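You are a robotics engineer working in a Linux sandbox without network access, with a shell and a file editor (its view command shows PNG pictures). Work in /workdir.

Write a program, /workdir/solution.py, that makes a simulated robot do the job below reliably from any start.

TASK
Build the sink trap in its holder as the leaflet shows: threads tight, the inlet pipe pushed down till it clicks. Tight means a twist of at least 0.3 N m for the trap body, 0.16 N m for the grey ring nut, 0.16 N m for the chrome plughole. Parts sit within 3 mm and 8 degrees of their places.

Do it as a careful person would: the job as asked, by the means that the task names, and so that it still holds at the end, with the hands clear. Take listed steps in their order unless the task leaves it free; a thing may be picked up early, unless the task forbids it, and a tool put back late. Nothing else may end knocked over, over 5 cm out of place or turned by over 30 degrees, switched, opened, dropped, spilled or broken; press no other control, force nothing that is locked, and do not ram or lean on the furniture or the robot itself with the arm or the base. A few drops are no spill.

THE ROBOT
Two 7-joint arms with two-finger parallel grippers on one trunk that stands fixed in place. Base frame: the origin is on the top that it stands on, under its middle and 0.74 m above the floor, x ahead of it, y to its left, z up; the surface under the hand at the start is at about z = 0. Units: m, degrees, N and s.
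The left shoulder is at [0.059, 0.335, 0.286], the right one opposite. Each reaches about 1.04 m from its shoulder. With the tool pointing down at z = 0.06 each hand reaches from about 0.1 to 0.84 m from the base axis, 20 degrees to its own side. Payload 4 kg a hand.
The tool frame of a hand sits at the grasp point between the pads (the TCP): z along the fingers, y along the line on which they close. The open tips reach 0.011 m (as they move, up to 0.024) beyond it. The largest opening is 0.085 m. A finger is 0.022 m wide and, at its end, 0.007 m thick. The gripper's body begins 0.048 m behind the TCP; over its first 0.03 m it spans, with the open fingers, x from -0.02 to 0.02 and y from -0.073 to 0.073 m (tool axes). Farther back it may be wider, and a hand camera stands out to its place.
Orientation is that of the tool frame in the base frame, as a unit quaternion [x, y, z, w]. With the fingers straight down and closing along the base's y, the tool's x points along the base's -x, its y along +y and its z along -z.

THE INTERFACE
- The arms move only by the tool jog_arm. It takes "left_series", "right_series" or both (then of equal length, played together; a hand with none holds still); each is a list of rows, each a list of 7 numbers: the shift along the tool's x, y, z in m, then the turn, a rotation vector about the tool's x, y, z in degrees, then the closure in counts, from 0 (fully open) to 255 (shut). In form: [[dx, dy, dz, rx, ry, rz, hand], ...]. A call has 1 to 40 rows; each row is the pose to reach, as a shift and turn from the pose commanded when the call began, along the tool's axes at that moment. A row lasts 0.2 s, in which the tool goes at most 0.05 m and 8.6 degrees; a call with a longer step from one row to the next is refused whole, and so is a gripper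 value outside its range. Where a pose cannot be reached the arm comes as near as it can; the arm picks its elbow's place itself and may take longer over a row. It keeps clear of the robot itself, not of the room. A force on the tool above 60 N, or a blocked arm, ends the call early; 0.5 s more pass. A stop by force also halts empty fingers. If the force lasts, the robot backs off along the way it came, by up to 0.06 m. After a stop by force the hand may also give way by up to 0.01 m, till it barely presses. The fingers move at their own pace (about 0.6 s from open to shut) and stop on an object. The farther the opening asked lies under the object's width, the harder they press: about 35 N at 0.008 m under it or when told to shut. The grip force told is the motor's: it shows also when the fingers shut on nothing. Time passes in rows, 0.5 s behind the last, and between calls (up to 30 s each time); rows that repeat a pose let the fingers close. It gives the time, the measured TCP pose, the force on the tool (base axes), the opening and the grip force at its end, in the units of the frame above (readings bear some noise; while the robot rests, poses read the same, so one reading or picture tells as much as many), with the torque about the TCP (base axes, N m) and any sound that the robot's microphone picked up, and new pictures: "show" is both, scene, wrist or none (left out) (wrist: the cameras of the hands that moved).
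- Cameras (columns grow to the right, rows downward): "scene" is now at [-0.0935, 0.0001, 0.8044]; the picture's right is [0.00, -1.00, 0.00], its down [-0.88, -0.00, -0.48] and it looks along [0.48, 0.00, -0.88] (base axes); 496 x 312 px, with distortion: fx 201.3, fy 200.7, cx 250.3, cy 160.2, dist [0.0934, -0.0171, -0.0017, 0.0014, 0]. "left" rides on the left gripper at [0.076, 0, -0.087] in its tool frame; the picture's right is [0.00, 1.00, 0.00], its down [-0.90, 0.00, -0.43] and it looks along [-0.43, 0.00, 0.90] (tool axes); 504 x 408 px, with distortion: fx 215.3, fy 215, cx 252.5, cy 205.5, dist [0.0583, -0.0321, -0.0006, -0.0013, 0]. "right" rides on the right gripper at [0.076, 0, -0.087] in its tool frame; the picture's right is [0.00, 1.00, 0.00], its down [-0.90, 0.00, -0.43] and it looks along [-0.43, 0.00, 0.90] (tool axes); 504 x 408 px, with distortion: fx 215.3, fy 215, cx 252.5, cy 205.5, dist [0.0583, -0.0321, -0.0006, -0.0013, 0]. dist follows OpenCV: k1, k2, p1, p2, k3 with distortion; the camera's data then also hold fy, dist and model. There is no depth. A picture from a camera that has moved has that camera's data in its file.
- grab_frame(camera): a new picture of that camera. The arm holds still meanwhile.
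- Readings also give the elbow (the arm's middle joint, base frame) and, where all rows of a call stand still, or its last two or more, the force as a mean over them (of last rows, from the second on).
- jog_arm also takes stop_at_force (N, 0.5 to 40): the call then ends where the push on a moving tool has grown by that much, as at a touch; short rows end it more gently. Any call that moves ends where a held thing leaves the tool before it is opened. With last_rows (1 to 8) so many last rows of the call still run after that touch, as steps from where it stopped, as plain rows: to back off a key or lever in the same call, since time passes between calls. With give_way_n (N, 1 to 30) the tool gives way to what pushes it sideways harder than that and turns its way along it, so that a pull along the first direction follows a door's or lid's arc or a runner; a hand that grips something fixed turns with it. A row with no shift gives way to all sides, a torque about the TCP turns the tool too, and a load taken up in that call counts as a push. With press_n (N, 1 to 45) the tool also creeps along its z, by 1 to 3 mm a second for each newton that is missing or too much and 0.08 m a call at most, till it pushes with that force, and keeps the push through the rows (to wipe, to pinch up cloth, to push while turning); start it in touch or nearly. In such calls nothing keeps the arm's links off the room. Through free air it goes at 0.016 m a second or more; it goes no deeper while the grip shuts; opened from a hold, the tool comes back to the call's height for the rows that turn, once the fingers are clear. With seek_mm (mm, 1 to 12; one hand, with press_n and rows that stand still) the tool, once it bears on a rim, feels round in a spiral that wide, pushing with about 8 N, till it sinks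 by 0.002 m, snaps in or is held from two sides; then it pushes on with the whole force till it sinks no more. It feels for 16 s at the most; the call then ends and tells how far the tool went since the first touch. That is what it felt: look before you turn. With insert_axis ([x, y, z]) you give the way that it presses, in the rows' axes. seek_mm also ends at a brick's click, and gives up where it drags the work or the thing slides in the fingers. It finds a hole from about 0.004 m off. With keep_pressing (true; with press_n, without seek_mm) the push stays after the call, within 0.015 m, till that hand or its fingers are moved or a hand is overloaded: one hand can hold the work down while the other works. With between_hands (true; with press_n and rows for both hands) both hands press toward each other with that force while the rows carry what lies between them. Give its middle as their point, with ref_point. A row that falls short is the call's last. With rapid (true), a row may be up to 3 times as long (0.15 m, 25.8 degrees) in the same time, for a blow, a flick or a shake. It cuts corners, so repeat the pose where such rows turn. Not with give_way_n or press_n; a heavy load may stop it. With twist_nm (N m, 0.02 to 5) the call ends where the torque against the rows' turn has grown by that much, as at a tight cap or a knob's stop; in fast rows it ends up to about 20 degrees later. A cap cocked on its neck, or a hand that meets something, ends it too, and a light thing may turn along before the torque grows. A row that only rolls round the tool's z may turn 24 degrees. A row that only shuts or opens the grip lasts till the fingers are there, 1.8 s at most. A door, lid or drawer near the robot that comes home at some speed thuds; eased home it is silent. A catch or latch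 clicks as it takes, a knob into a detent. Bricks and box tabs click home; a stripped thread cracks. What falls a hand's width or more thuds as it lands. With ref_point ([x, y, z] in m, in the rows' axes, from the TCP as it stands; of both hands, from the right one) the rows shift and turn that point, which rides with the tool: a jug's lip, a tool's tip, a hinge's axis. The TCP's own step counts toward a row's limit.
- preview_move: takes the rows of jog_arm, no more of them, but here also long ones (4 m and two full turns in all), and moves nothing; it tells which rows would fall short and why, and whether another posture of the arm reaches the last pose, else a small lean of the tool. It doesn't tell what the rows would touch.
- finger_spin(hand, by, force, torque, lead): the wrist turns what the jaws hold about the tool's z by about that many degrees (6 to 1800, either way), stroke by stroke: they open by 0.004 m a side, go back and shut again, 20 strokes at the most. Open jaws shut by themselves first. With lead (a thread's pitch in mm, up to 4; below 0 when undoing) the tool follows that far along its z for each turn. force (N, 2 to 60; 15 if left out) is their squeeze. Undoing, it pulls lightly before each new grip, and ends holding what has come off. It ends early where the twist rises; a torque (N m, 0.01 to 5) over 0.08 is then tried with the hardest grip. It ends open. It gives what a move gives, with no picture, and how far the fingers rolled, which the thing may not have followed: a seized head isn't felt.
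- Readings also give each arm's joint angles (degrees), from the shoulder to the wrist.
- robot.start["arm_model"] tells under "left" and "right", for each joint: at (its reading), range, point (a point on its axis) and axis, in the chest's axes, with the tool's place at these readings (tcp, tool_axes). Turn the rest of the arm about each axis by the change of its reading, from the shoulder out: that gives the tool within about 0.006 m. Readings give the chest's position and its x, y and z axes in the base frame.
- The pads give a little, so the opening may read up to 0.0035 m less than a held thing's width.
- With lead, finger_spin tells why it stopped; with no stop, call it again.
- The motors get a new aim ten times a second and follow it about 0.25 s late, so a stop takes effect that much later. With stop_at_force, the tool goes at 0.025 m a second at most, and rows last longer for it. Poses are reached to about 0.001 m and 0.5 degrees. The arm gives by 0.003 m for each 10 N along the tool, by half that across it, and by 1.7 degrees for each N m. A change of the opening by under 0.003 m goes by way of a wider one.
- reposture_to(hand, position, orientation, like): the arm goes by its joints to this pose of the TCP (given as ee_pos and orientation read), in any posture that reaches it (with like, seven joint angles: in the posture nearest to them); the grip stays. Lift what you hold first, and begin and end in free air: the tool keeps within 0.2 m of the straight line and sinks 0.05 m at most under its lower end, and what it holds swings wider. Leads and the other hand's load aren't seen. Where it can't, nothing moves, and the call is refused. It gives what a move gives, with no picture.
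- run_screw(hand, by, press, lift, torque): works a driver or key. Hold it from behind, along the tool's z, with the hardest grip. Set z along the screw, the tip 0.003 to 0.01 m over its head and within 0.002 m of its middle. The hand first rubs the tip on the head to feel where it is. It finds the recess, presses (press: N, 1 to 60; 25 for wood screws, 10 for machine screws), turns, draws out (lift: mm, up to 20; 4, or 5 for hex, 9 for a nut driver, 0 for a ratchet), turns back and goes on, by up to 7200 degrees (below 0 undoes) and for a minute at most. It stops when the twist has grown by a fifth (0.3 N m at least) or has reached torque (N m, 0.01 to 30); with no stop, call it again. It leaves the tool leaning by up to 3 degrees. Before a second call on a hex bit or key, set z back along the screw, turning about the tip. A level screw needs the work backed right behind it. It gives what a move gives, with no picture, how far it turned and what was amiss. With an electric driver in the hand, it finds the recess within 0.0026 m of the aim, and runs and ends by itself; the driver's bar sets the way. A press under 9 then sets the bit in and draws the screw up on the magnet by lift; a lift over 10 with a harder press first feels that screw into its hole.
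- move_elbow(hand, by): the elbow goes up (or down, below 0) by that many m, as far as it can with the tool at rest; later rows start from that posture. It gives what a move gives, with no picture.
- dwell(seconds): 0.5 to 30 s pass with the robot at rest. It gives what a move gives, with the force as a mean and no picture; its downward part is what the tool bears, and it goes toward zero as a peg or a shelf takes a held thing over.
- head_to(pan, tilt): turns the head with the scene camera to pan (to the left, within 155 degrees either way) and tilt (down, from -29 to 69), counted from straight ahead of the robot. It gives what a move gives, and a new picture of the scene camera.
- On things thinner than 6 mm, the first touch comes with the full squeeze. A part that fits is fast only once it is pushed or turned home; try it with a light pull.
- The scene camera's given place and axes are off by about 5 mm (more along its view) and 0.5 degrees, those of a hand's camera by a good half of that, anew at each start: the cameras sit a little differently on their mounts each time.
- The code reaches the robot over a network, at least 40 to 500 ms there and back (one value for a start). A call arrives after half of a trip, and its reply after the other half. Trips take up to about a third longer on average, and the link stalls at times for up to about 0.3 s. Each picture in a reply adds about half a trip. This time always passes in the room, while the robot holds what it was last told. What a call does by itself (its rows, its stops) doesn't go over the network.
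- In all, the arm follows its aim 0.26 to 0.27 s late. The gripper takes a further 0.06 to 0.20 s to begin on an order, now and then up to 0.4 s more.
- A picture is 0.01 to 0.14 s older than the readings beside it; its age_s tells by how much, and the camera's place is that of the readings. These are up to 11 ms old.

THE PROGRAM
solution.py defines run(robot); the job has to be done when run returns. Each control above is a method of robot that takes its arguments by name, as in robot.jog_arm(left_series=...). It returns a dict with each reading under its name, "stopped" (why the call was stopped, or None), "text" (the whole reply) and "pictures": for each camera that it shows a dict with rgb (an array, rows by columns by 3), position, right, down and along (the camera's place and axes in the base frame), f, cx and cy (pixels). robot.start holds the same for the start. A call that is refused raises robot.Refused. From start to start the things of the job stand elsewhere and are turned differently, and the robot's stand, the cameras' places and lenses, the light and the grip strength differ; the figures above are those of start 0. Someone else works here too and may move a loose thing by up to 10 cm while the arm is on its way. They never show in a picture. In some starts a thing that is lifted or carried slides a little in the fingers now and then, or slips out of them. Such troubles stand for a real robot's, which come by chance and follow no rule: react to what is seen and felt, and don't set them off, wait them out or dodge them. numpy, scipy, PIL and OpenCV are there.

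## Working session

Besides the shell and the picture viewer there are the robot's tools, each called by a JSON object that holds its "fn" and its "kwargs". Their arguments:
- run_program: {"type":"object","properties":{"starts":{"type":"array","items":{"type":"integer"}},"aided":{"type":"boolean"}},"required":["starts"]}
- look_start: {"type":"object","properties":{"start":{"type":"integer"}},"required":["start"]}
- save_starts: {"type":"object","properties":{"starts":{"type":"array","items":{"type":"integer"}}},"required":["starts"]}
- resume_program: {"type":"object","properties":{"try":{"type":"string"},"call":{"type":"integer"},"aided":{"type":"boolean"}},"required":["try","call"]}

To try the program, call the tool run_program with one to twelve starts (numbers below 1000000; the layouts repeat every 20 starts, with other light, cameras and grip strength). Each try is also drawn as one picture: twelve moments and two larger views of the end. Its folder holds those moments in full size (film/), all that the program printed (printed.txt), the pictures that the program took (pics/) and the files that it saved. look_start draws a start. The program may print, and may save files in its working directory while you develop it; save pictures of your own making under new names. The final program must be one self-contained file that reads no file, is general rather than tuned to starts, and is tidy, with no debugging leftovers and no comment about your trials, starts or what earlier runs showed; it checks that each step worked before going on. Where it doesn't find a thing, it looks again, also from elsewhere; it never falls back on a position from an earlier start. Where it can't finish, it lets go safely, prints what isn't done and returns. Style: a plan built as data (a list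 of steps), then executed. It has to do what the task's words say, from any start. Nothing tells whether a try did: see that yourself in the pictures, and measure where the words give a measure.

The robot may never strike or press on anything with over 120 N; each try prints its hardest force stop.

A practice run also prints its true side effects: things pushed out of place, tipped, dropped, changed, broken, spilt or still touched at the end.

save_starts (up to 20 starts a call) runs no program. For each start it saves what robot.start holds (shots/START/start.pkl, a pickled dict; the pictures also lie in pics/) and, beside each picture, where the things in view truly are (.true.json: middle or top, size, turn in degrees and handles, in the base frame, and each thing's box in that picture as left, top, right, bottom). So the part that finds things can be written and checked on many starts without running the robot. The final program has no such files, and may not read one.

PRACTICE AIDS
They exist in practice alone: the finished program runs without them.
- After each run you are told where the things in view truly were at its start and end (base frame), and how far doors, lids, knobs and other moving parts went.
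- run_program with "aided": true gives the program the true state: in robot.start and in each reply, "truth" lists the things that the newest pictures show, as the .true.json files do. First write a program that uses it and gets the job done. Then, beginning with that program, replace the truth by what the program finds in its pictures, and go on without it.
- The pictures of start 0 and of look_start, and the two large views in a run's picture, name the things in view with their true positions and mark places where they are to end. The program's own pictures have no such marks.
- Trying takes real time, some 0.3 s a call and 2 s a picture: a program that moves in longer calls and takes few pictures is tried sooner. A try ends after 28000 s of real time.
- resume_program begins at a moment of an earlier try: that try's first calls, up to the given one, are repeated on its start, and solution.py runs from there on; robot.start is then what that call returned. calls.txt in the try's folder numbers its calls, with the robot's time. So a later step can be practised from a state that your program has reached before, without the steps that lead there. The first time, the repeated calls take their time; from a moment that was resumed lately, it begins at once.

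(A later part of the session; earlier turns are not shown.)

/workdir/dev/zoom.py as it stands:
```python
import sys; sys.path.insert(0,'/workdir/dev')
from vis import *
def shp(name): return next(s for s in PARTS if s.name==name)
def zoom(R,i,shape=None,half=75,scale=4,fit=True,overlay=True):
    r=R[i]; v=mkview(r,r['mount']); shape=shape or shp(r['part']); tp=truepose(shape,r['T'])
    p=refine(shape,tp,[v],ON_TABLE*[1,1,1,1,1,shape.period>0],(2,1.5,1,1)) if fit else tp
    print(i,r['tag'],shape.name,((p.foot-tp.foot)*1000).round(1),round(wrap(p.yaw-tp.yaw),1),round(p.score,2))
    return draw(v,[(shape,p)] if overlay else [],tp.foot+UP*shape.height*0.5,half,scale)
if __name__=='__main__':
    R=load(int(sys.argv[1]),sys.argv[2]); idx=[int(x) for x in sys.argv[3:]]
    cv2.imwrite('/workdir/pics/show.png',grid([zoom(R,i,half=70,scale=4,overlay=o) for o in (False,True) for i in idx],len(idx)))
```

```bash
cd /workdir && sed -n 1,340p src/30_job.py
```

```text
# ---------------------------------------------------------------- the job


@dataclass(frozen=True, eq=False)
class Fitting:
    """How a part is held and where it goes; heights are those of its foot."""
    shape: Shape
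    width: float  # between the pads
    tips: float  # height of the finger tips above its foot
    entry: float  # where it first can touch what is already built
    seat: float  # where it comes to rest
    home: float = 0.0  # where it is when screwed tight
    twist: float = 0.0  # N m to tighten it with
    yaw: float = 0.0  # its turn when it is set in, if it is not round
    bite: float = 0.0  # how far the tips go on past their place

    @property
    def name(self):
        return self.shape.name

    @property
    def opening(self):
        return self.width + 0.02

    @property
    def sweep(self):
        """Points on the hand before and after it closes on the part."""
        return np.vstack([hand_points(self.opening), hand_points(self.width)])


TRAP_BOTTOM = Fitting(BOTTOM, 0.058, 0.028, 0.020, 0.006)
BLACK_RING = Fitting(RING, 0.0597, -0.001, 0.058, 0.044)
# The body is tight a little short of three turns, which brings its outlet round to the right.
TRAP_BODY = Fitting(BODY, 0.054, 0.056, 0.058, 0.055, home=0.049, twist=0.48, yaw=-95)
RED_SEAL = Fitting(SEAL, 0.0404, 0.006, 0.121, 0.117)
RING_NUT = Fitting(NUT, 0.0568, 0.003, 0.128, 0.1193, home=0.114, twist=0.3)
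INLET_PIPE = Fitting(PIPE, 0.0487, 0.058, 0.132, 0.0865)
CHROME_PLUGHOLE = Fitting(PLUGHOLE, 0.058, 0.018, 0.159, 0.150, home=0.1435, twist=0.28)
BLUE_STOPPER = Fitting(STOPPER, 0.014, 0.019, 0.171, 0.162)

# Where a toppled part is held, as height along its axis and width: on its side, and upside down.
WAISTS = {BOTTOM: ((0.03, 0.058), (0.02, 0.058)), RING: ((0.002, 0.0597),) * 2, BODY: ((0.068, 0.054), (0.003, 0.06)),
          SEAL: ((0.0055, 0.0404),) * 2, NUT: ((0.009, 0.0568),) * 2, PIPE: ((0.062, 0.0487), (0.012, 0.032)),
          PLUGHOLE: ((0.0235, 0.058), (0.006, 0.037)), STOPPER: ((0.0105, 0.042),) * 2}

PITCH_RANGE = (-70.0, 30.0)  # beyond it the gripper or its camera meets the table
THREAD_TURN = 1080.0
STROKE = 206.0
CUP_HEIGHT = 0.1465
SQUEEZE = 0.01
IN_HAND = np.array([0.002, 0.0003, 0.002, 0.003, 0.04, 0.05])
IN_HOLDER = np.array([0.002, 0.002, 0.002, 0.04, 0.04, 0.1])


def righting_pitch(up):
    """The hand's pitch that sets a held part upright, given the part's axis in the tool frame."""
    return wrap(math.degrees(math.atan2(-up[0], -up[2])) + 50) - 50


def cheapest_first(options):
    return [option for cost, option in sorted(options, key=lambda entry: entry[0]) if cost < math.inf]


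class Job:
    def __init__(self, robot):
        self.link = Link(robot)
        self.left, self.right = self.arms = Arm(self.link, "left"), Arm(self.link, "right")
        self.worker = self.left
        self.holder = {}  # its pose as each arm sees it
        self.loose = {}  # poses of the parts on the table
        self.built = {}  # poses in the holder's frame
        self.fixed = np.zeros((0, 4))  # posts for everything else
        self.held = None
        self.grip = None  # the held part's pose in the tool frame

    def use(self, arm):
        for other in self.arms:
            if other is not arm:
                other.park()
        self.worker = arm
        return arm

    def axis(self, arm):
        return self.holder[arm].foot

    def parts(self):
        return {**self.loose, **{shape: self.holder[self.left].carrying(pose) for shape, pose in self.built.items()}}

    def obstacles(self, without=None):
        return np.vstack([self.fixed] + [posts(shape, pose) for shape, pose in self.parts().items() if shape is not without])

    def discomfort(self, arm, stance, points, obstacles):
        """A cost for a stance; infinite if it is out of reach or the hand has no room."""
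        other = self.left if arm is self.right else self.right
        roll = abs(arm.roll(stance))
        if (roll > 130 or arm.stretch(stance) < 0.255 or arm.stretch(stance.at(TRAVEL_HEIGHT)) > 0.72
                or np.linalg.norm((stance.wrist - other.shoulder)[:2]) < 0.18
                or np.any(stance.wrist[:2] < WORK_AREA[0]) or np.any(stance.wrist[:2] > WORK_AREA[1])):
            return math.inf
        room = clearance(stance.apply(points), obstacles)
        if room < 0.0005:
            return math.inf
        return 3 * max(0.0, 1 - room / 0.02) ** 2 + (roll / 110) ** 4 + 2 * abs(arm.stretch(stance) - 0.42)

    def glide(self, arm, stance, points):
        """Goes to a stance as low as the things on the way allow these points of the tool's frame to pass."""
        start = arm.stance.shifted(UP * 0.02)
        floor = min(start.position[2], stance.position[2])
        marks = [start] + arm.way(start.at(floor), stance.at(floor), 0.015)
        obstacles = self.obstacles()
        heights = np.array([mark.position[2] + lift_needed(mark.apply(points), obstacles, 0.015) for mark in marks])
        heights[-1] = max(heights[-1], stance.position[2])
        steps = np.abs(np.arange(len(marks))[:, None] - np.arange(len(marks)))
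        heights = np.max(heights - 0.02 * np.maximum(steps - 1, 0), axis=1)
        route = arm.way(arm.stance, start.at(heights[0]), 0.015)
        route += [mark.at(height) for mark, height in zip(marks[1:], heights[1:])]
        stopped = arm.follow(route + arm.way(route[-1], stance, 0.015) + [stance])
        if stopped and "left the tool" in stopped:
            raise Astray(self.held.shape)
        if stopped:
            raise Trouble(f"the {arm.name} arm was stopped on its way")

    # ------------------------------------------------------------ looking

    def overview(self, places=((0.32, 0.33), (0.40, 0.12), (0.20, 0.10))):
        views = []
        for arm in self.arms:
            self.use(arm).opening = FULL_GAP
            for x, y in places:
                arm.travel(Stance(np.array([x, y * arm.side, 0.32]), 90 * arm.side))
                views.append(arm.look())
        return views

    def second_overview(self):
        return self.overview(((0.45, 0.3), (0.3, 0.2), (0.32, 0.0)))

    def measure_holder(self, arm, rough):
        """Looks at the holder from all round, which also tells how the hand's camera sits."""
        self.use(arm)
        views = []
        for roll, height, back in ((-100, 0.2, 0.05), (-100, 0.12, 0.02), (0, 0.12, 0.02),
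                                   (0, 0.2, 0.0), (100, 0.2, 0.05), (100, 0.12, 0.02)):
            stance = arm.upright_at(at_height(rough.foot, height), roll)
            stance = stance.shifted(back * heading(stance.yaw))
            if not views:
                arm.travel(stance)
            arm.move(stance)
            views.append(arm.look())
        start = max((refine(HOLDER, upright(rough.foot, rough.yaw + turn), views, ON_TABLE, (8, 5, 3, 3, 2, 2))
                     for turn in (0, 90)), key=lambda pose: pose.score)
        pose = refine(HOLDER, start, views, ON_TABLE, (8, 5, 3, 2, 1.5, 1, 1), arm.mount)
        print("   holder", arm.name, pose.foot.round(4), round(pose.yaw, 1), round(pose.score, 2))
        if pose.score < 0.6:
            raise Trouble("the holder is not seen clearly")
        self.holder[arm] = upright(pose.foot, wrap(pose.yaw, 180))
        return views

    def survey(self):
        for arm in self.arms:
            arm.park()
        views = self.overview()
        rough = find_things([HOLDER], views, count=3) or find_things([HOLDER], self.second_overview(), count=3)
        if not rough:
            raise Trouble("the holder is not found")
        close = [view for arm in reversed(self.arms) for view in self.measure_holder(arm, rough[HOLDER])]
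        self.loose = find_things(PARTS, views, taken=[self.axis(self.left)])
        missing = [shape for shape in PARTS if shape not in self.loose]
        if missing:
            taken = [self.axis(self.left)] + [pose.foot for pose in self.loose.values()]
            self.loose.update(find_things(missing, self.second_overview(), taken=taken))
        print("   loose", [(shape.name[-6:], round(pose.score, 2)) for shape, pose in self.loose.items()])
        self.fixed = posts(HOLDER, self.holder[self.left])
        if RING in self.loose and self.loose[RING].foot[2] > 0.005:
            rest = fit_resting(REST, upright(at_height(self.loose[RING].foot, 0)), views + close, 0.002, 90)
            self.fixed = np.vstack([self.fixed, posts(REST, rest)])
        self.fixed = np.vstack([self.fixed, map_clutter(views + close, self.obstacles())])

    def look_round(self, place):
        """Views of a place from two sides."""
        spans = {arm: np.linalg.norm((place - arm.shoulder)[:2]) for arm in self.arms}
        arm = self.use(min(self.arms, key=lambda each: abs(spans[each] - 0.42) - 0.1 * (each is self.worker)))
        above = arm.shoulder + np.clip(spans[arm], 0.28, 0.6) * heading(bearing(place - arm.shoulder))
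        arm.rise(TRAVEL_HEIGHT)
        arm.opening = FULL_GAP
        views = []
        for roll in (-70, 70):
            arm.travel(arm.upright_at(at_height(above, TRAVEL_HEIGHT), roll))
            views.append(arm.look())
        return views

    def viewpoints(self, arm, place):
        """Up to three stances for seeing a place closely from different sides."""
        obstacles, points = self.obstacles(), hand_points(FULL_GAP)
        options, chosen = [], []
        for yaw, back in itertools.product(range(0, 360, 20), (0.01, 0.06)):
            stance = Stance(at_height(place - back * heading(yaw), 0.105), yaw)
            stance = stance.shifted(UP * lift_needed(stance.apply(points), obstacles, 0.02))
            hidden = clearance(np.linspace(place + UP * 0.04, stance.apply(CAMERA), 20), obstacles) < 0.015
            effort = self.discomfort(arm, stance, points, obstacles)
            options.append((stance.position[2] + 0.5 * back + 0.2 * hidden + 0.01 * effort, stance))
        for stance in cheapest_first(options):
            if all(abs(wrap(stance.yaw - other.yaw)) > 70 for other in chosen):
                chosen.append(stance)
        return sorted(chosen[:3], key=lambda stance: -arm.roll(stance) * arm.roll(arm.stance))

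    def look_closely(self, place):
        arm = max(self.arms, key=lambda each: (len(self.viewpoints(each, place)), each is self.worker))
        views = []
        for stance in self.viewpoints(arm, place):
            if not views:
                self.use(arm).opening = FULL_GAP
                arm.travel(stance)
            self.glide(arm, stance, hand_points(FULL_GAP))
            views.append(arm.look())
        return views

    def without_parts(self, views):
        """The views with the parts left out whose places are known."""
        for view, (shape, pose) in itertools.product(views, self.parts().items()):
            view.hide(map(pose.apply, shape.pieces))
        return views

    def search(self, shape):
        """Finds a part anew, however it lies: first round where it was, then on the whole table."""
        last = self.loose.pop(shape, None)
        looks = [(lambda: self.look_round(last.foot), last.foot[:2] + [[-0.17], [0.17]])] if last else []
        for look, area in looks + [(self.overview, WORK_AREA), (self.second_overview, WORK_AREA)]:
            for place in find_fallen(shape, self.without_parts(look()), area)[:2]:
                views = self.without_parts(self.look_closely(place))
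                pose = fit_anyhow(shape, place, views) if views else upright(place)
                print("   search", shape.name, last and last.foot.round(3), pose.apply(UP * shape.height / 2).round(3), round(pose.tilt), round(bearing(pose.axes[:, 2])), round(pose.score, 2))
                if pose.score > 0.42:
                    self.loose[shape] = pose
                    return
        raise Trouble(f"the {shape.name} is not found")

    def in_plain_view(self, shape, view):
        pose = self.loose[shape]
        top = pose.apply(UP * shape.pivot)
        taller = self.obstacles(shape)
        taller = taller[taller[:, 3] > top[2] + 0.005]
        return (np.linalg.norm((view.origin - top)[:2]) < view.origin[2] - top[2]
                and sample(view.clear, view.project(pose.apply(shape.points))).min() > 0.99
                and clearance(np.linspace(top, view.origin, 40), taller) > shape.radius)

    def watch(self, view, shapes):
        """Checks that those of these loose parts that should show in a view are still there."""
        for shape in shapes:
            if self.in_plain_view(shape, view) and fit_resting(shape, self.loose[shape], [view], 0.008, 0).score < 0.22:
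                raise Astray(shape)

    def sight(self, arm, shape):
        """Notes exactly where the loose part under a hand is, and gives the view."""
        view = arm.look()
        pose = fit_resting(shape, self.loose[shape], [view], 0.007, min(shape.period / 2, 30))
        if pose.score < 0.38:
            raise Astray(shape)
        self.loose[shape] = pose
        return view

    def inspect(self, arm, fitting, height):
        """The pose, in the holder's frame, of a part that should be on top at this height; None if it is not seen."""
        holder, shape = self.holder[arm], fitting.shape
        above = at_height(holder.foot, max(height + shape.height + 0.045, 0.11))
        sense = math.copysign(1, arm.roll(arm.stance))
        arm.rise(above[2])
        arm.opening = FULL_GAP
        for rolls in ((50, -50), (-100, 0)):
            arm.move(arm.upright_at(above, rolls[0] * sense))
            views = [arm.look()]
            arm.swing(arm.upright_at(above, rolls[1] * sense))
            views.append(arm.look())
            pose = fit_freely(shape, holder.carrying(upright(UP * height, fitting.yaw)), views, IN_HOLDER)
            print("   seen", fitting.name, ((pose.foot - holder.foot - UP * height) * 1000).round(1), round(pose.tilt, 1), round(pose.yaw, 1), round(pose.score, 2))
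            if pose.score > 0.58 and paint_match(shape, pose, views, alone=False)[0] > 0.3:
                return holder.inverse().carrying(pose)
        return None

    @staticmethod
    def in_place(shape, pose, height):
        return np.linalg.norm(pose.apply(UP * shape.pivot) - UP * (height + shape.pivot)) < 0.003 and pose.tilt < 6

    # ------------------------------------------------------------ picking up

    def as_it_lies(self, fitting):
        """How a loose part must be held, which is otherwise if it has toppled."""
        tilt = self.loose[fitting.shape].tilt
        if tilt < 25:
            return fitting
        waist, width = WAISTS[fitting.shape][tilt > 120]
        return replace(fitting, tips=waist, width=width, bite=0.008)

    def grasp(self, fitting, yaw, pitch):
        """The stance for taking a loose part, with the finger tips clear of the table and the holder's plate."""
        stance = Stance(self.loose[fitting.shape].apply(UP * fitting.tips), yaw, pitch)
        stance = stance.shifted((fitting.bite - tip_length(fitting.width)) * stance.axes[:, 2])
        plate = self.fixed[(self.fixed[:, 3] < 0.007) & (self.fixed[:, 2] > MAP_CELL)]
        return stance.shifted(UP * lift_needed(stance.apply(fitting.sweep), plate, 0.0008))

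    def grasps(self, fitting):
        """The ways to take a loose part, as arm and stance, the best first."""
        pose = self.loose[fitting.shape]
        obstacles = beside(self.obstacles(fitting.shape), pose.foot)
        ways = []
        for pitch, yaw in itertools.product((-45, -20, 0, 15, 30), np.arange(0, 360, 10) + bearing(pose.axes[:, 2])):
            stance = self.grasp(fitting, yaw, pitch)
            up = stance.axes.T @ pose.axes[:, 2]
            if abs(up[1]) > 0.25:
                continue
            righting = righting_pitch(up)
            awkward = (100 * up[1] ** 2 + 400 * stance.apply(UP * tip_length(fitting.width))[2] + 2 * (abs(righting) > 8)
                       + abs(righting) / 30 + abs(righting - np.clip(righting, *PITCH_RANGE)) / 4)
            for arm in self.arms:
                cost = awkward + self.discomfort(arm, stance, fitting.sweep, obstacles) + 0.15 * (arm is not self.worker)
                if fitting is TRAP_BODY:
                    placed = Stance(self.axis(arm), yaw - pose.yaw + self.holder[arm].yaw + fitting.yaw)
                    cost += (arm.roll(placed) / 100) ** 6 + 2 * math.sin(math.radians(yaw - pose.yaw)) ** 2
                ways.append((cost, (arm, stance)))
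        return cheapest_first(ways)

    def hover(self, fitting, stance):
        """The stance with the open fingers just above a part and its neighbours."""
        points = stance.apply(hand_points(fitting.opening))
        top = self.loose[fitting.shape].apply(fitting.shape.points)[:, 2].max()
        lift = max(top + 0.025 - points[:, 2].min(), lift_needed(points, self.obstacles(), 0.015))
        return stance.shifted(UP * lift)

    def approach(self, fitting):
        """Brings a hand high above a loose part; gives the arm and the stance it will grasp in."""
        for arm, stance in self.grasps(fitting)[:12]:
            self.use(arm).travel(stance)
            if arm.can_reach(stance):
                return arm, stance
        raise Trouble(f"no hand can get at the {fitting.name}")

    def take(self, fitting, neighbours):
        shape = fitting.shape
        arm, stance = self.approach(fitting)
```

```bash
cd /workdir && sed -n 341,700p src/30_job.py; cat dev/wrap.py dev/x2.py dev/k4.py
```

```text
        self.watch(arm.look(), neighbours)
        arm.opening = fitting.opening
        arm.move(self.hover(fitting, stance))
        self.watch(self.sight(arm, shape), neighbours)
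        stance = self.grasp(fitting, stance.yaw, stance.pitch)
        arm.settle(stance.at(arm.aim[2]))
        if arm.move(stance, 0.005, stop_at_force=3):
            raise Astray(shape)
        self.watch(self.sight(arm, shape), neighbours)
        arm.settle(self.grasp(fitting, stance.yaw, stance.pitch))
        arm.set_fingers(fitting.width - SQUEEZE, 3)
        if not self.holds(arm, fitting):
            arm.set_fingers(fitting.opening)
            raise Astray(shape)
        pose = refine(shape, self.loose.pop(shape), [arm.look()], np.array([0.001, 0.001, 0, 0, 0, 0.05]), (2, 1.5, 1, 1))
        grip = arm.tool.inverse().carrying(pose)
        squaring = np.cross(grip.axes[:, 2], grip.axes[:, 2] * [1, 0, 1])  # the pads set its axis parallel to them
        self.held, self.grip = fitting, grip.nudged(np.r_[np.zeros(3), squaring], fitting.tips)
        return arm

    def pick(self, fitting):
        """Takes hold of a loose part, looking for whatever has been moved, and gives the arm that has it."""
        found = {fitting.shape}
        for _ in range(8):
            if fitting.shape not in self.loose or not self.loose[fitting.shape].score:
                self.search(fitting.shape)
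            try:
                return self.take(self.as_it_lies(fitting), [shape for shape in self.loose if shape not in found])
            except Astray as astray:
                self.search(astray.shape)
                found.add(astray.shape)
        raise Trouble(f"the {fitting.name} could not be picked up")

    @staticmethod
    def holds(arm, fitting):
        return abs(arm.gap - fitting.width) < 0.004 and arm.read("finger_force") > 10

    def check_hold(self, arm):
        if not self.holds(arm, self.held):
            raise Astray(self.held.shape)

    def check_grip(self, arm):
        """Looks whether the held part has slid in the fingers, and notes how it sits; tells whether it is seen."""
        shape, view = self.held.shape, arm.look_at_fingers()
        seen = fit_freely(shape, self.grip, [view], IN_HAND)
        tops = np.array([pose.apply(UP * shape.pivot) for pose in (self.grip, seen)])
        turn = Rotation.from_matrix(self.grip.axes.T @ seen.axes).as_rotvec(degrees=True)
        across = np.linalg.norm(np.diff(view.project(tops), axis=0)) * view.pixel_size(tops[0])
        slid = across > 0.0011 or np.linalg.norm(tops[1] - tops[0]) > 0.0026 or np.linalg.norm(turn[:2]) > 2.5
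        print("   inhand", shape.name, ((tops[1] - tops[0]) * 1000).round(1), turn.round(1), round(seen.score, 2), "SLID" * int(slid))
        if seen.score > 0.5:
            self.grip = seen if slid else self.grip.carrying(upright(np.zeros(3), turn[2]))
        return seen.score > 0.5

    # ------------------------------------------------------------ carrying and setting down

    def bulk(self):
        """Points on the hand and on what it holds, in the tool frame."""
        return np.vstack([hand_points(self.held.width), self.grip.apply(self.held.shape.points[::3])])

    def placings(self, arm, foot, turn=None):
        """Costs and stances for setting the held part down here, as nearly upright as the hand can tilt it,
        and turned as asked if it is not round."""
        pitch = np.clip(righting_pitch(self.grip.axes[:, 2]), *PITCH_RANGE)
        axes = Stance(foot, 0, pitch).axes
        offset = -axes @ self.grip.foot
        offset[2] = max(offset[2], -foot[2] - (self.bulk() @ axes[2]).min())
        period = self.held.shape.period if turn is not None else 0
        yaws = np.arange(0, 360, period or 10) + (turn - bearing(axes @ self.grip.axes[:, 0]) if period else 0)
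        obstacles, points = beside(self.obstacles(), foot), hand_points(self.held.width + 0.014)
        stances = [Stance(foot + yaw_matrix(yaw) @ offset, yaw, pitch) for yaw in yaws]
        return [(self.discomfort(arm, stance, points, obstacles), stance) for stance in stances]

    def carry(self, arm, stance):
        self.glide(arm, stance, self.bulk())
        self.check_hold(arm)

    def held_height(self, arm):
        return arm.tool.apply(self.grip.foot)[2]

    def lower(self, arm, height, force=3.0):
        """Lets the held part down till it bears on something, or till its foot is at this height."""
        arm.move(arm.stance.shifted(UP * (height - self.held_height(arm))), 0.0012, stop_at_force=force)
        self.check_hold(arm)

    def release(self, arm):
        """Opens the fingers, and notes the part as lying somewhere under them."""
        pose = arm.tool.carrying(self.grip)
        self.loose[self.held.shape] = upright(at_height(pose.foot, 0), pose.yaw)
        arm.set_fingers(self.held.width + 0.014)
        self.held = self.grip = None

    def free_spot(self, arm):
        """A stance for putting the held part down where there is room and an upright hand reaches."""
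        spots = floor_grid(np.array([[0.16, -0.42], [0.5, 0.32]]), 0.025).reshape(-1, 3)
        room = gaps(spots, self.obstacles(), 0.08)[0].min(axis=1)
        spans = np.array([np.linalg.norm((spots - each.shoulder)[:, :2], axis=1) for each in self.arms])
        handy = (spans.min(axis=0) > 0.29) & (np.linalg.norm(spots - self.axis(arm), axis=1) > 0.12) & (room > 0.045)
        costs = 4 * np.linalg.norm((spots - arm.position)[:, :2], axis=1) + 60 * np.maximum(0.08 - room, 0)
        options = [min(((cost + effort, stance) for effort, stance in self.placings(arm, spot)), key=lambda entry: entry[0])
                   for cost, spot in zip(costs[handy], spots[handy])]
        for stance in cheapest_first(options)[:12]:
            if arm.can_reach(stance.shifted(UP * 0.02)):
                return stance
        raise Trouble(f"there is no room to put the {self.held.name} down")

    def put_aside(self, arm):
        stance = self.free_spot(arm)
        print("   aside", self.held.name, stance.position.round(3), round(stance.yaw), round(stance.pitch), round(arm.roll(stance)))
        with contextlib.suppress(Astray):
            self.carry(arm, stance.shifted(UP * 0.015))
            arm.move(stance.shifted(UP * -0.003), 0.0012, stop_at_force=3)
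        self.release(arm)

    def seat(self, arm):
        """Lets the held part down into its seat, pushing it past a chamfer or feeling for the way in if need be."""
        seat = self.held.seat
        wiggle = [[0, 0, 0, 0, 0, angle] for angle in (0, 2, 4, 6, 8, 6, 4, 2, 0, -2, -4, -6, -8, -4, 0)]
        ways = [lambda: self.lower(arm, seat - 0.004, 3),
                lambda: self.lower(arm, seat - 0.004, 8),
                lambda: arm.jog(wiggle, press_n=6, twist_nm=0.2),
                lambda: arm.jog(np.zeros((3, 6)), press_n=8, seek_mm=3)]
        for way in ways:
            way()
            self.check_hold(arm)
            print("   seat", self.held.name, ways.index(way), round(1000 * (self.held_height(arm) - seat), 1))
            if self.held_height(arm) < seat + 0.002:
                return True
        return False

    def stance_over_seat(self, arm, gap):
        """The stance with the held part this far above where it goes in; None if it needs another grip."""
        ways = cheapest_first(self.placings(arm, at_height(self.axis(arm), self.held.seat), self.holder[arm].yaw + self.held.yaw))
        if not ways or abs(ways[0].pitch) > 8:
            return None
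        return ways[0].shifted(UP * (self.held.entry + gap - self.held.seat))

    def offer(self, arm):
        """Takes the held part to its seat; tells whether it went in."""
        for _ in range(2):
            stance = self.stance_over_seat(arm, 0.014)
            if stance is None:
                break
            self.carry(arm, stance)
            stance = self.check_grip(arm) and self.stance_over_seat(arm, 0.004)
            if not stance:
                break
            arm.settle(stance)
            if self.seat(arm):
                return True
        return False

    def set_in(self, fitting):
        """Gets a part to rest in its seat and lets go of it; gives the arm that did it."""
        shape = fitting.shape
        for _ in range(8):
            arm = self.pick(fitting)
            try:
                felt = self.held is fitting and self.offer(arm)
                if not felt:
                    self.put_aside(arm)
                    continue
            except Astray:
                print("   dropped", fitting.name)
                felt = False
            self.release(arm)
            by_holder = np.linalg.norm((arm.position - self.axis(arm))[:2]) < 0.06
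            pose = self.inspect(arm, fitting, fitting.seat) if by_holder else None
            if felt if pose is None else (self.in_place(shape, pose, fitting.seat)
                                          and (shape is not BODY or abs(wrap(pose.yaw - fitting.yaw)) < 4)):
                del self.loose[shape]
                self.built[shape] = upright(UP * fitting.seat, fitting.yaw)
                return arm
            if pose:
                self.loose[shape] = self.holder[arm].carrying(pose)
        raise Trouble(f"the {fitting.name} could not be set in")

    # ------------------------------------------------------------ threads and the catch

    def regrip(self, arm, fitting, height, roll):
        """Opens, turns back and takes hold again of a part whose foot is at this height."""
        arm.opening = fitting.width + 0.014
        arm.swing(arm.upright_at(at_height(self.axis(arm), height + fitting.tips + tip_length(fitting.width)), roll), 0.008)
        arm.set_fingers(fitting.width - SQUEEZE)
        if not self.holds(arm, fitting):
            raise Trouble(f"the {fitting.name} is not where it was set in")

    @staticmethod
    def turn(arm, angle, pace, **options):
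        """Turns clockwise; gives the angle done and whether the twist stopped it."""
        before = bearing(arm.axes[:, 1])
        rows = [[0, 0, 0, 0, 0, part] for part in np.linspace(0, angle, math.ceil(angle / pace) + 1)[1:]]
        stopped = arm.jog(rows, **options)
        return wrap(before - bearing(arm.axes[:, 1]) - angle / 2) + angle / 2, stopped

    def tighten(self, arm, fitting):
        """Turns slowly till the twist rises, then in small steps; tells whether the full twist was reached."""
        room = arm.roll(arm.stance) + 60
        if room > 0:
            self.turn(arm, min(room, 100), 2.5, twist_nm=0.12)
        while arm.roll(arm.stance) > -STROKE / 2:
            twist = arm.read("torque")[2]
            print("   twist", round(arm.roll(arm.stance), 1), twist)
            if twist > fitting.twist:
                return True
            step = 4.0 if twist < fitting.twist - 0.15 else 2.0
            arm.jog([[0, 0, 0, 0, 0, step / 2]] + [[0, 0, 0, 0, 0, step]] * 2)
        return False

    def drive(self, arm, fitting):
        """Screws a seated part on, stroke by stroke, till it is tight."""
        turned = 0.0
        for _ in range(12):
            self.regrip(arm, fitting, np.interp(turned, (0, THREAD_TURN), (fitting.seat, fitting.home)), STROKE / 2)
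            free, stopped = min(STROKE, THREAD_TURN - 50 - turned), True
            if free > 10:
                angle, stopped = self.turn(arm, free, ROLL_STEP, press_n=5, twist_nm=0.2)
                turned += angle
                print("   stroke", round(turned), arm.position, arm.read("contact_force"), arm.read("torque"), stopped)
            if stopped and self.tighten(arm, fitting):
                arm.set_fingers(fitting.width + 0.014)
                return
        raise Trouble(f"the {fitting.name} does not get tight")

    def latch(self, arm, fitting, height):
        """Pushes down on the top part, ever harder, until the inlet pipe has clicked."""
        if self.link.latched:
            return
        self.regrip(arm, fitting, height, arm.roll(arm.stance))
        for force in (5, 8, 12, 16, 20):
            if not self.link.latched:
                arm.jog(np.zeros((4, 6)), press_n=force)
        arm.set_fingers(fitting.width + 0.014)
        if not self.link.latched:
            raise Trouble("the inlet pipe does not click")

    def hold_pipe(self):
        """The left hand takes the pipe's cup from the side; gives the stance it came from."""
        arm = self.use(self.left)
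        cup = at_height(self.axis(arm), CUP_HEIGHT)
        for yaw in range(-90, -140, -5):
            stance, waiting = (Stance(cup - short * heading(yaw), yaw, 89) for short in (0.007, 0.085))
            if min(np.linalg.norm((each.wrist - arm.shoulder)[:2]) for each in (stance, waiting)) > 0.265:
                break
        arm.rise(TRAVEL_HEIGHT)
        arm.opening = 0.07
        arm.travel(Stance(waiting.position, yaw, 65))
        arm.settle(waiting)
        stopped = arm.move(stance, 0.01, stop_at_force=6)
        if not stopped:
            arm.settle(stance)
            arm.set_fingers(INLET_PIPE.width - SQUEEZE, 3)
        if stopped or not self.holds(arm, INLET_PIPE):
            raise Trouble("the left hand cannot take hold of the pipe")
        # Turned back into the middle of the holder's play, the catch bears none of the twist.
        arm.jog([[0, 0, 0, -angle, 0, 0] for angle in (1, 2, 3)], ref_point=[0, 0, 0.007])
        return waiting

    def check_home(self, arm, fitting):
        height = fitting.home or fitting.seat
        pose = self.inspect(arm, fitting, height)
        if pose and not self.in_place(fitting.shape, pose, height):
            raise Trouble(f"the {fitting.name} is fast but not in its place")
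        self.built[fitting.shape] = upright(UP * height, fitting.yaw)

    # ------------------------------------------------------------ steps

    def clear_sweep(self, fitting):
        """Moves a tall part out of the circle that the outlet sweeps."""
        pose = self.loose.get(fitting.shape)
        if pose and np.linalg.norm(pose.foot - self.axis(self.left)) < 0.1:
            self.put_aside(self.pick(fitting))

    def screw(self, fitting):
        arm = self.set_in(fitting)
        self.drive(arm, fitting)
        self.check_home(arm, fitting)

    def click(self, fitting):
        self.link.latched = False
        arm = self.set_in(fitting)
        self.latch(arm, fitting, fitting.seat)
        self.check_home(arm, fitting)

    def screw_into_pipe(self, fitting):
        """One hand holds the pipe, whose catch would not stand the twist, while the other screws."""
        self.set_in(fitting)
        waiting = self.hold_pipe()
        self.right.travel(self.right.upright_at(self.axis(self.right), STROKE / 2))
        self.drive(self.right, fitting)
        self.left.set_fingers(0.07)
        self.left.move(waiting)
        self.use(self.left).move(Stance(at_height(waiting.position, TRAVEL_HEIGHT), waiting.yaw, 65))
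        self.left.travel(self.left.upright_at(self.axis(self.left), 50))
        self.check_home(self.left, fitting)
        self.latch(self.left, fitting, fitting.home)

    def close(self, fitting):
        self.latch(self.set_in(fitting), fitting, fitting.seat)

    def withdraw(self):
        """Puts down what is held and takes both hands away."""
        if self.held:
            self.put_aside(self.worker)
        for arm in sorted(self.arms, key=lambda each: abs(each.stance.pitch)):
            if arm.read("finger_force") > 5:
                arm.set_fingers(arm.gap + 0.02)
            arm.park()


PLAN = [
    ("find the holder and the parts", Job.survey),
    ("set the trap bottom into the holder", Job.set_in, TRAP_BOTTOM),
    ("lay the black ring over its thread", Job.set_in, BLACK_RING),
    ("make room for the outlet", Job.clear_sweep, INLET_PIPE),
    ("screw on the trap body", Job.screw, TRAP_BODY),
    ("lay in the red seal", Job.set_in, RED_SEAL),
    ("screw on the grey ring nut", Job.screw, RING_NUT),
    ("push in the inlet pipe till it clicks", Job.click, INLET_PIPE),
    ("screw in the chrome plughole", Job.screw_into_pipe, CHROME_PLUGHOLE),
    ("put in the blue stopper", Job.close, BLUE_STOPPER),
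]


def run(robot):
    job = Job(robot)
    for index, (task, action, *arguments) in enumerate(PLAN):
        try:
            action(job, *arguments)
        except (Trouble, robot.Refused) as trouble:
            print(f"stopped because {trouble}; not done: " + "; ".join(step[0] for step in PLAN[index:]))
            break
        print(f"done: {task}")
    try:
        job.withdraw()
    except (Trouble, robot.Refused) as trouble:
        print(f"the hands are not parked because {trouble}")


# ---- development wrapper: log of calls, record of pictures
import pickle, sys, traceback
REC = []; LOG = []
class Spy:
    def __init__(s, robot): s.r = robot; s.start = robot.start; s.Refused = robot.Refused; s.last = dict(robot.start); s.n = 0
    def __getattr__(s, name):
        def call(**kw):
            r = getattr(s.r, name)(**kw); s.n += 1
            f = sys._getframe(1); chain = []; loc = {}
            while f and f.f_code.co_name != 'run':
                chain.append(f.f_code.co_name)
                if f.f_locals.get('fitting') and 'part' not in loc: loc['part'] = f.f_locals['fitting'].name
                f = f.f_back
            chain = [c for c in chain[::-1] if c not in ('call', 'jog', 'follow', '<listcomp>', '_run')]
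            if name == 'grab_frame':
                cam = kw['camera']; pic = dict(r['pictures'][cam]); pic['rgb'] = cv2.imencode('.png', pic['rgb'])[1]
                REC.append({'tag': '/'.join(chain), 'part': loc.get('part'), 'cam': cam, 'pic': pic, 'truth': r.get('truth'), 'n': s.n,
                            'read': {k: v for k, v in s.last.items() if k not in ('pictures', 'truth', 'arm_model', 'text')},
                            'mount': JOB[0].arms[cam == 'right'].mount.copy() if JOB else None,
                            'grip': (JOB[0].grip.foot, JOB[0].grip.axes) if JOB and JOB[0].grip else None,
                            'holder': {a.name: (p.foot, p.yaw) for a, p in JOB[0].holder.items()} if JOB else None})
                LOG.append(f"{s.n} {'/'.join(chain)} PIC {len(REC)-1}" + (f" heard: {r['heard']}" if r.get('heard') else ''))
            elif name == 'preview_move':
                LOG.append(f"{s.n} {'/'.join(chain)} {r['text'][:200]}")
            else:
                s.last.update(r)
                h = kw.get('hand') or ('left' if 'left_series' in kw else 'right')
                R = Rotation.from_quat(r[h + '_orientation']).as_matrix()
                extra = [l for l in r['text'].split('\n') if not l.startswith(('left_', 'right_', 'time', 'chest', 'head', 'left joints', 'right joints', 'truth'))]
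                LOG.append(f"{s.n} {'/'.join(chain)} {h[0]} t{r['time']} p{r[h+'_ee_pos']} y{wrap(bearing(R[:,1])-90):.1f} z{np.degrees(R[:2,2]).round(1)} F{r[h+'_contact_force']} T{r[h+'_torque']} g{r[h+'_finger_gap']}/{r[h+'_finger_force']} J{[round(x) for x in r[h+'_joint angles']]} {' / '.join(extra)}")
            return r
        return call
JOB = []
_init = Job.__init__
def _init2(self, robot):
    _init(self, robot); JOB.append(self)
Job.__init__ = _init2
_run = run
_print = print
def print(*a):
    LOG.append('## ' + ' '.join(str(x) for x in a))
    if not str(a[0]).startswith(('   ', 'done')): _print(*a)
def run(robot):
    try: _run(Spy(robot))
    except Exception: print(traceback.format_exc())
    finally:
        pickle.dump(REC, open('rec.pkl', 'wb')); open('log.txt', 'w').write('\n'.join(LOG) + '\n')

# ---- experiment: topple every part and set it upright again
def topple(job, fitting, mode):
    shape = fitting.shape
    grasps = job.grasps
    job.grasps = lambda f: [w for w in grasps(f) if w[1].pitch == 30] or grasps(f)
    try: arm = job.pick(fitting)
    finally: job.grasps = grasps
    # pretend that it is held upside down, so that it is put down on its side
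    real = job.grip
    job.grip = real.nudged(np.r_[0, 0, 0, 0, math.pi, 0], shape.height / 2)
    stance = job.free_spot(arm)
    try:
        if mode == 'high':
            job.carry(arm, stance.shifted(UP * 0.07))
            arm.move(Stance(stance.position + UP * 0.085, stance.yaw, -95))
        else:
            job.carry(arm, stance.shifted(UP * 0.02))
    except Astray: pass
    job.release(arm)
    arm.move(Stance(arm.aim + UP * 0.08, stance.yaw, -70))

def trial(job, fitting, mode):
    try:
        topple(job, fitting, mode)
        for _ in range(4):
            job.search(fitting.shape)
            t = {t['name']: t for t in job.link.reading.get('truth') or []}.get(fitting.name)
            print('   TRUTH', t and (t['centre'], t.get('tilt'), t['yaw']))
            if job.loose[fitting.shape].tilt < 8: return
            job.put_aside(job.pick(fitting))
    except (Trouble, job.link.robot.Refused) as e:
        print('   FAILED', e)
        if job.held: job.release(job.worker)
        job.worker.rise(0.3)

def trials(job):
    high = job.axis(job.left)[1] > -0.1
    for f in (INLET_PIPE, TRAP_BODY, TRAP_BOTTOM, CHROME_PLUGHOLE, RING_NUT, BLUE_STOPPER, RED_SEAL, BLACK_RING):
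        trial(job, f, 'high' if high else 'low')
        pickle.dump(REC, open('rec.pkl', 'wb')); open('log.txt', 'w').write('\n'.join(LOG) + '\n')
PLAN = [PLAN[0], ("trials", trials)]
from k3 import *
def posture(arm, stance):
    reach = stance.wrist - arm.shoulder
    span = np.linalg.norm(reach)
    lean = math.acos(reach[2] / span) - math.acos((0.421**2 + span**2 - 0.314**2) / (2 * 0.421 * span))
    bend = math.acos((span**2 - 0.421**2 - 0.314**2) / (2 * 0.421 * 0.314))
    forearm = yaw_matrix(bearing(reach)) @ turn_matrix([0, lean + bend, 0])
    a, b, c = Rotation.from_matrix(forearm.T @ stance.axes @ yaw_matrix(180)).as_euler("ZYZ", degrees=True)
    if abs(a) > 90: a, b, c = wrap(a + 180), -b, wrap(c + 180)
    return np.array([-arm.side * bearing(reach), math.degrees(lean), 0, math.degrees(bend), arm.side * a, b, arm.side * c])
if __name__=='__main__':
  arm=ARM['left']; k=K['left']
  for pitch in (-70,-50,-30,-15):
    print('pitch',pitch)
    for d in (0.27,0.33,0.4,0.48):
        o=[]
        for roll in (0,10,25,45,70,100,-45):
            w=at_height(arm.shoulder+d*heading(-30),0); yaw=roll-180-30
            s=Stance(w,yaw,pitch); s=Stance(at_height(2*w-s.wrist,0.03),yaw,pitch)
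            q=posture(arm,s.at(0.3)); err=np.linalg.norm(k.fk(q)[0]-s.at(0.3).position)
            Q=track(k,q,arm.way(s.at(0.3),s,0.005))
            o.append(f"{Q[:,1].max():.0f}/{Q[-1,2]:.0f}/{Q[-1,5]:.0f}/{Q[-1,6]:.0f}"+('!' if err>0.02 else ''))
        print('  ',d,'  '.join(o))
```

```bash
cd /workdir && cat dev/t8.py dev/vis.py dev/data.py; grep -h "TRUTH\|## *search\|FAILED" runs/033_start2*/log.txt | cut -c1-170 | head -120; grep -l "left the tool" runs/*/log.txt; grep -h "left the tool" runs/*/log.txt | cut -c1-60 | head -20
```

```text
import sys,time; sys.path.insert(0,'/workdir/dev')
from zoom import *
R=load(32,21)
sh=PLUGHOLE
vs=[mkview(R[i],R[i]['mount']) for i in (74,75)]
t=time.time(); P=find_fallen(sh,vs,np.array([0.45,-0.1])+[[-0.17],[0.17]]); print(P,time.time()-t)
vs=[mkview(R[i],R[i]['mount']) for i in (75,77)]
t=time.time(); p=fit_anyhow(sh,P[0],vs); print(p.apply(UP*sh.height/2),p.tilt,p.score,time.time()-t)
cv2.imwrite('pics/show.png',grid([draw(v,[(sh,p)],np.array([0.414,-0.094,0.018]),60,5) for v in vs],2))
import sys; sys.path.insert(0,'/workdir/dev')
from data import *
import glob
for f in sorted(glob.glob('/workdir/src/*.py')): exec(compile(open(f).read(),f,'exec'),globals())
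def mkview(r,mount=None):
    if r['cam']=='scene': return View(r['pic'])
    h=r['cam']; rd=r['read']
    p=Pose(np.array(rd[h+'_ee_pos']),Rotation.from_quat(rd[h+'_orientation']).as_matrix())
    v=View(r['pic'],mount,[p.apply(x) for x in hand_pieces(rd[h+'_finger_gap'])]); v.rgb=r['pic']['rgb']; return v
_mk=mkview
def mkview(r,mount=None):
    v=_mk(r,mount); v.rgb=r['pic']['rgb']; return v
def truepose(shape,T):
    t=T[shape.name]; c=np.array(t['centre'],float); yaw=t['yaw']
    if shape is BODY: c-=0.014*heading(yaw)
    if shape is BOTTOM: yaw+=30
    return upright([c[0],c[1],t['foot_top_z'][0]],yaw)
def draw(view,items,centre=None,half=70,scale=4):
    if centre is None: u,v=252,204; hx,hy=252,204
    else: u,v=view.project(np.array(centre)[None])[0]; hx=hy=half
    M=np.array([[1/scale,0,u-hx],[0,1/scale,v-hy]])
    im=cv2.warpAffine(view.rgb[:,:,::-1].copy(),M,(int(2*hx*scale),int(2*hy*scale)),flags=cv2.INTER_CUBIC|cv2.WARP_INVERSE_MAP)
    for shape,pose in items:
        pts,n,inner=outline(shape,pose,view); px=view.project(pose.apply(pts)); ok=sample(view.clear,px)>0.5
        for p,o in zip((px-[u-hx,v-hy])*scale,ok):
            cv2.circle(im,(int(round(p[0])),int(round(p[1]))),1,(255,0,255) if o else (0,255,255),-1)
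    return im
import pickle,glob,cv2,numpy as np
def load(run,start='*'):
    d=glob.glob(f'/workdir/runs/{run:03d}_start{start}')[0]
    R=pickle.load(open(d+'/rec.pkl','rb'))
    for r in R:
        r['pic']['rgb']=cv2.imdecode(r['pic']['rgb'],1)
        r['T']={t['name']:t for t in r['truth'] or []}
    return R
def alltruth(R):
    T={}
    for r in R: T.update(r['T'])
    return T
def grid(ims,n):
    ims=list(ims); h=max(i.shape[0] for i in ims); w=max(i.shape[1] for i in ims)
    ims=[np.pad(i,((0,h-i.shape[0]),(0,w-i.shape[1]),(0,0))) for i in ims]
    while len(ims)%n: ims.append(np.zeros_like(ims[0]))
    return np.vstack([np.hstack(ims[i:i+n]) for i in range(0,len(ims),n)])
##    search inlet pipe [ 0.18  -0.251  0.   ] [ 0.18  -0.251  0.036] 0 0 0.6
##    search inlet pipe [ 0.18  -0.251  0.   ] [ 0.18  -0.251  0.036] 0 0 0.61
##    search inlet pipe [ 0.18  -0.251  0.   ] [ 0.179 -0.25   0.035] 0 -37 0.65
##    search inlet pipe [ 0.178 -0.251 -0.001] [ 0.18  -0.251  0.036] 0 0 0.63
##    search inlet pipe [ 0.18  -0.251  0.   ] [ 0.18  -0.251  0.036] 0 0 0.61
##    search inlet pipe [ 0.18  -0.251  0.   ] [ 0.18  -0.251  0.036] 0 0 0.63
##    search inlet pipe [ 0.18  -0.251  0.   ] [ 0.178 -0.25   0.035] 1 -23 0.65
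##    search inlet pipe [ 0.178 -0.251 -0.001] [ 0.179 -0.251  0.036] 0 0 0.62
##    FAILED the inlet pipe could not be picked up
##    search trap body [0.487 0.202 0.   ] [0.477 0.277 0.036] 179 95 0.63
##    TRUTH ([0.491, 0.279, 0.036], 180, 9.0)
##    search trap body [0.477 0.276 0.072] [0.477 0.277 0.036] 179 84 0.68
##    search trap body [0.477 0.275 0.072] [0.477 0.277 0.036] 179 101 0.69
##    search trap body [0.477 0.275 0.072] [0.477 0.277 0.036] 179 98 0.66
##    search trap body [0.477 0.275 0.072] [0.477 0.277 0.035] 179 77 0.65
##    search trap body [0.476 0.274 0.071] [0.477 0.277 0.035] 179 60 0.71
##    search trap body [0.46  0.255 0.   ] [0.5   0.262 0.028] 93 18 0.75
##    TRUTH ([0.504, 0.249, 0.025], 93, -72.0)
##    search trap body [0.466 0.25  0.03 ] [0.5   0.262 0.028] 93 18 0.74
##    search trap body [0.466 0.251 0.03 ] [0.5   0.262 0.028] 93 18 0.74
##    search trap body [0.466 0.251 0.03 ] [0.5   0.262 0.028] 93 18 0.74
##    search trap body [0.466 0.251 0.03 ] [0.5   0.262 0.028] 93 18 0.73
##    search trap body [0.466 0.251 0.03 ] [0.5   0.262 0.028] 93 18 0.74
##    search trap body [0.466 0.251 0.03 ] [0.5   0.262 0.028] 93 18 0.74
##    search trap body [0.466 0.25  0.03 ] [0.5   0.262 0.028] 93 18 0.73
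##    search trap body [0.466 0.25  0.03 ] [0.5   0.262 0.028] 93 18 0.74
##    FAILED the trap body could not be picked up
##    FAILED there is no room to put the trap bottom down
##    search chrome plughole [0.363 0.231 0.   ] [0.397 0.229 0.014] 0 0 0.74
##    TRUTH ([0.396, 0.229, 0.014], 0, 157.0)
##    search grey ring nut [ 0.16 -0.02  0.  ] [ 0.187 -0.06   0.007] 179 31 0.6
##    TRUTH ([0.186, -0.06, 0.009], 180, -159.0)
##    search grey ring nut [ 0.186 -0.06   0.016] [ 0.186 -0.06   0.008] 179 100 0.7
##    search grey ring nut [ 0.186 -0.06   0.017] [ 0.186 -0.059  0.008] 178 121 0.67
##    search grey ring nut [ 0.187 -0.06   0.017] [ 0.186 -0.06   0.008] 178 116 0.69
##    search grey ring nut [ 0.186 -0.06   0.017] [ 0.186 -0.059  0.008] 178 95 0.69
##    search grey ring nut [ 0.186 -0.06   0.017] [ 0.186 -0.059  0.008] 178 100 0.69
##    search grey ring nut [ 0.186 -0.06   0.017] [ 0.186 -0.06   0.008] 179 -173 0.66
##    search grey ring nut [ 0.234 -0.094  0.   ] [ 0.222 -0.142  0.008] 177 110 0.71
##    TRUTH ([0.222, -0.143, 0.009], 180, -92.0)
##    search grey ring nut [ 0.222 -0.143  0.017] [ 0.223 -0.143  0.008] 179 -99 0.66
##    search grey ring nut [ 0.223 -0.143  0.017] [ 0.223 -0.143  0.008] 179 -161 0.64
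##    search grey ring nut [ 0.223 -0.143  0.017] [ 0.222 -0.143  0.008] 179 -91 0.63
##    FAILED there is no room to put the grey ring nut down
##    FAILED there is no room to put the blue stopper down
##    search red seal [ 0.363 -0.321  0.   ] [ 0.353 -0.303  0.007] 179 0 0.92
##    TRUTH None
##    search red seal [ 0.436 -0.395  0.   ] [ 0.442 -0.405  0.019] 89 -60 0.93
##    TRUTH None
##    search red seal [ 0.434 -0.395  0.   ] [ 0.433 -0.391  0.007] 171 64 0.69
##    TRUTH None
##    search red seal [ 0.432 -0.39   0.013] [ 0.433 -0.39   0.007] 8 -115 0.69
##    search red seal [ 0.433 -0.389  0.002] [ 0.43  -0.39   0.007] 172 58 0.69
##    search red seal [ 0.429 -0.39   0.013] [ 0.43  -0.389  0.008] 172 53 0.7
##    search red seal [ 0.429 -0.388  0.013] [ 0.43  -0.389  0.008] 172 55 0.7
##    search red seal [ 0.429 -0.389  0.013] [ 0.43  -0.389  0.008] 172 60 0.68
##    search red seal [ 0.429 -0.389  0.013] [ 0.43  -0.389  0.002] 149 -137 0.72
##    search red seal [ 0.432 -0.387  0.007] [ 0.43  -0.389  0.008] 172 61 0.69
##    search red seal [ 0.429 -0.39   0.013] [ 0.43  -0.389  0.008] 171 58 0.69
##    FAILED the red seal could not be picked up
##    search black sealing ring [0.286 0.131 0.   ] [0.275 0.017 0.002] 8 -46 0.71
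##    TRUTH None
##    search black sealing ring [ 0.275  0.017 -0.   ] [0.274 0.019 0.008] 11 -49 0.9
##    search black sealing ring [0.273 0.019 0.006] [0.265 0.006 0.007] 11 -65 0.87
##    search black sealing ring [0.264 0.007 0.006] [0.266 0.005 0.007] 11 -58 0.91
##    search black sealing ring [0.265 0.006 0.006] [0.27  0.006 0.008] 11 -51 0.91
##    search black sealing ring [ 0.16  -0.019  0.   ] [ 0.161 -0.02   0.001] 0 0 0.97
##    TRUTH None
##    search inlet pipe [ 0.484 -0.418  0.   ] [ 0.504 -0.48   0.021] 80 110 0.75
##    TRUTH ([0.504, -0.481, 0.021], 81, 5.0)
##    search inlet pipe [ 0.516 -0.513  0.015] [ 0.504 -0.48   0.022] 81 110 0.7
##    search inlet pipe [ 0.486 -0.42   0.   ] [ 0.479 -0.426  0.039] 19 43 0.81
##    TRUTH ([0.486, -0.42, 0.036], 0, -129.0)
##    search inlet pipe [ 0.47  -0.435  0.005] [ 0.481 -0.426  0.038] 17 53 0.83
##    search inlet pipe [ 0.475 -0.435  0.004] [ 0.486 -0.419  0.036] 0 0 0.84
##    search inlet pipe [ 0.486 -0.42   0.   ] [ 0.478 -0.426  0.039] 19 40 0.82
##    TRUTH ([0.486, -0.42, 0.036], 0, -139.0)
##    search inlet pipe [ 0.469 -0.434  0.005] [ 0.486 -0.419  0.036] 0 0 0.83
##    search inlet pipe [ 0.484 -0.42   0.   ] [ 0.48  -0.429  0.041] 20 65 0.81
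##    TRUTH ([0.484, -0.421, 0.036], 0, -149.0)
##    search inlet pipe [ 0.476 -0.439  0.007] [ 0.477 -0.426  0.04 ] 17 42 0.83
##    search inlet pipe [ 0.469 -0.433  0.005] [ 0.484 -0.42   0.036] 0 0 0.83
##    search trap body [0.485 0.131 0.   ] [0.465 0.148 0.035] 179 111 0.69
##    TRUTH ([0.464, 0.162, 0.036], 180, 95.0)
##    search trap body [0.465 0.146 0.071] [0.465 0.148 0.035] 179 121 0.69
##    search trap body [0.464 0.146 0.071] [0.465 0.148 0.035] 179 123 0.69
##    search trap body [0.465 0.147 0.071] [0.465 0.148 0.035] 179 130 0.74
##    search trap body [0.465 0.146 0.071] [0.465 0.148 0.035] 179 113 0.7
##    search trap body [0.465 0.146 0.071] [0.465 0.148 0.035] 179 118 0.68
##    search trap body [0.484 0.155 0.   ] [0.518 0.177 0.028] 93 25 0.52
##    TRUTH ([0.513, 0.19, 0.031], 93, 114.0)
##    search trap body [0.484 0.156 0.   ] [0.543 0.117 0.026] 94 -68 0.7
##    TRUTH ([0.557, 0.123, 0.025], 93, 23.0)
##    search trap body [0.485 0.131 0.   ] [0.536 0.139 0.028] 93 4 0.78
##    TRUTH ([0.535, 0.153, 0.026], 93, 95.0)
##    search trap bottom [0.211 0.079 0.   ] [0.162 0.191 0.033] 114 107 0.58
##    TRUTH ([0.161, 0.191, 0.03], 76, -165.0)
##    search trap bottom [0.166 0.17  0.043] [0.161 0.191 0.031] 101 -82 0.46
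##    search trap bottom [0.157 0.217 0.035] [0.161 0.191 0.031] 101 -82 0.47
##    search trap bottom [0.157 0.217 0.036] [0.16  0.192 0.031] 76 98 0.54
##    search trap bottom [0.207 0.08  0.   ] [0.211 0.07  0.026] 0 0 0.64
##    TRUTH ([0.211, 0.07, 0.026], 0, -130.0)
##    search chrome plughole [0.435 0.254 0.   ] [0.451 0.133 0.014] 0 0 0.42
##    search chrome plughole [0.435 0.254 0.   ] [0.369 0.436 0.029] 134 163 0.19
##    search chrome plughole [0.435 0.254 0.   ] [0.364 0.447 0.024] 67 -77 0.2
##    search chrome plughole [0.435 0.254 0.   ] [0.473 0.144 0.005] 152 93 0.4
##    search chrome plughole [0.435 0.254 0.   ] [0.443 0.34  0.023] 63 97 0.43
##    TRUTH ([0.443, 0.34, 0.023], 63, 169.0)
##    search chrome plughole [0.46  0.279 0.   ] [0.461 0.279 0.014] 0 0 0.78
##    TRUTH ([0.461, 0.279, 0.014], 0, 97.0)
##    search grey ring nut [0.46  0.004 0.   ] [0.471 0.021 0.023] 89 -170 0.76
##    TRUTH ([0.471, 0.022, 0.029], 90, 100.0)
##    search trap body [0.484 0.131 0.   ] [0.474 0.145 0.036] 0 0 0.74
##    search grey ring nut [0.48  0.023 0.023] [0.471 0.021 0.029] 91 -171 0.65
##    search grey ring nut [ 0.461 -0.02   0.   ] [ 0.462 -0.024  0.009] 0 0 0.7
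##    TRUTH ([0.462, -0.024, 0.009], 0, -162.0)
##    search blue stopper [ 0.389 -0.327  0.   ] [ 0.388 -0.327  0.009] 178 2 0.89
##    search blue stopper [ 0.39  -0.327  0.023] [ 0.388 -0.327  0.009] 179 -11 0.9
##    search blue stopper [ 0.39  -0.327  0.023] [ 0.389 -0.327  0.014] 0 0 0.9
##    search blue stopper [ 0.389 -0.327  0.   ] [ 0.389 -0.327  0.009] 179 18 0.89
runs/029_start21/log.txt
runs/032_start21/log.txt
runs/033_start20/log.txt
83 lay/set_in/carry l t129.7 p[0.3782, 0.1171, 0.0682] y141.
288 screw_into_pipe/set_in/offer/carry r t541.1 p[0.4517, -0
1266 trials/trial/pick/take/set_fingers l t2891.9 p[0.2766, 
1291 trials/trial/pick/take/set_fingers l t2939.2 p[0.2635, 
```

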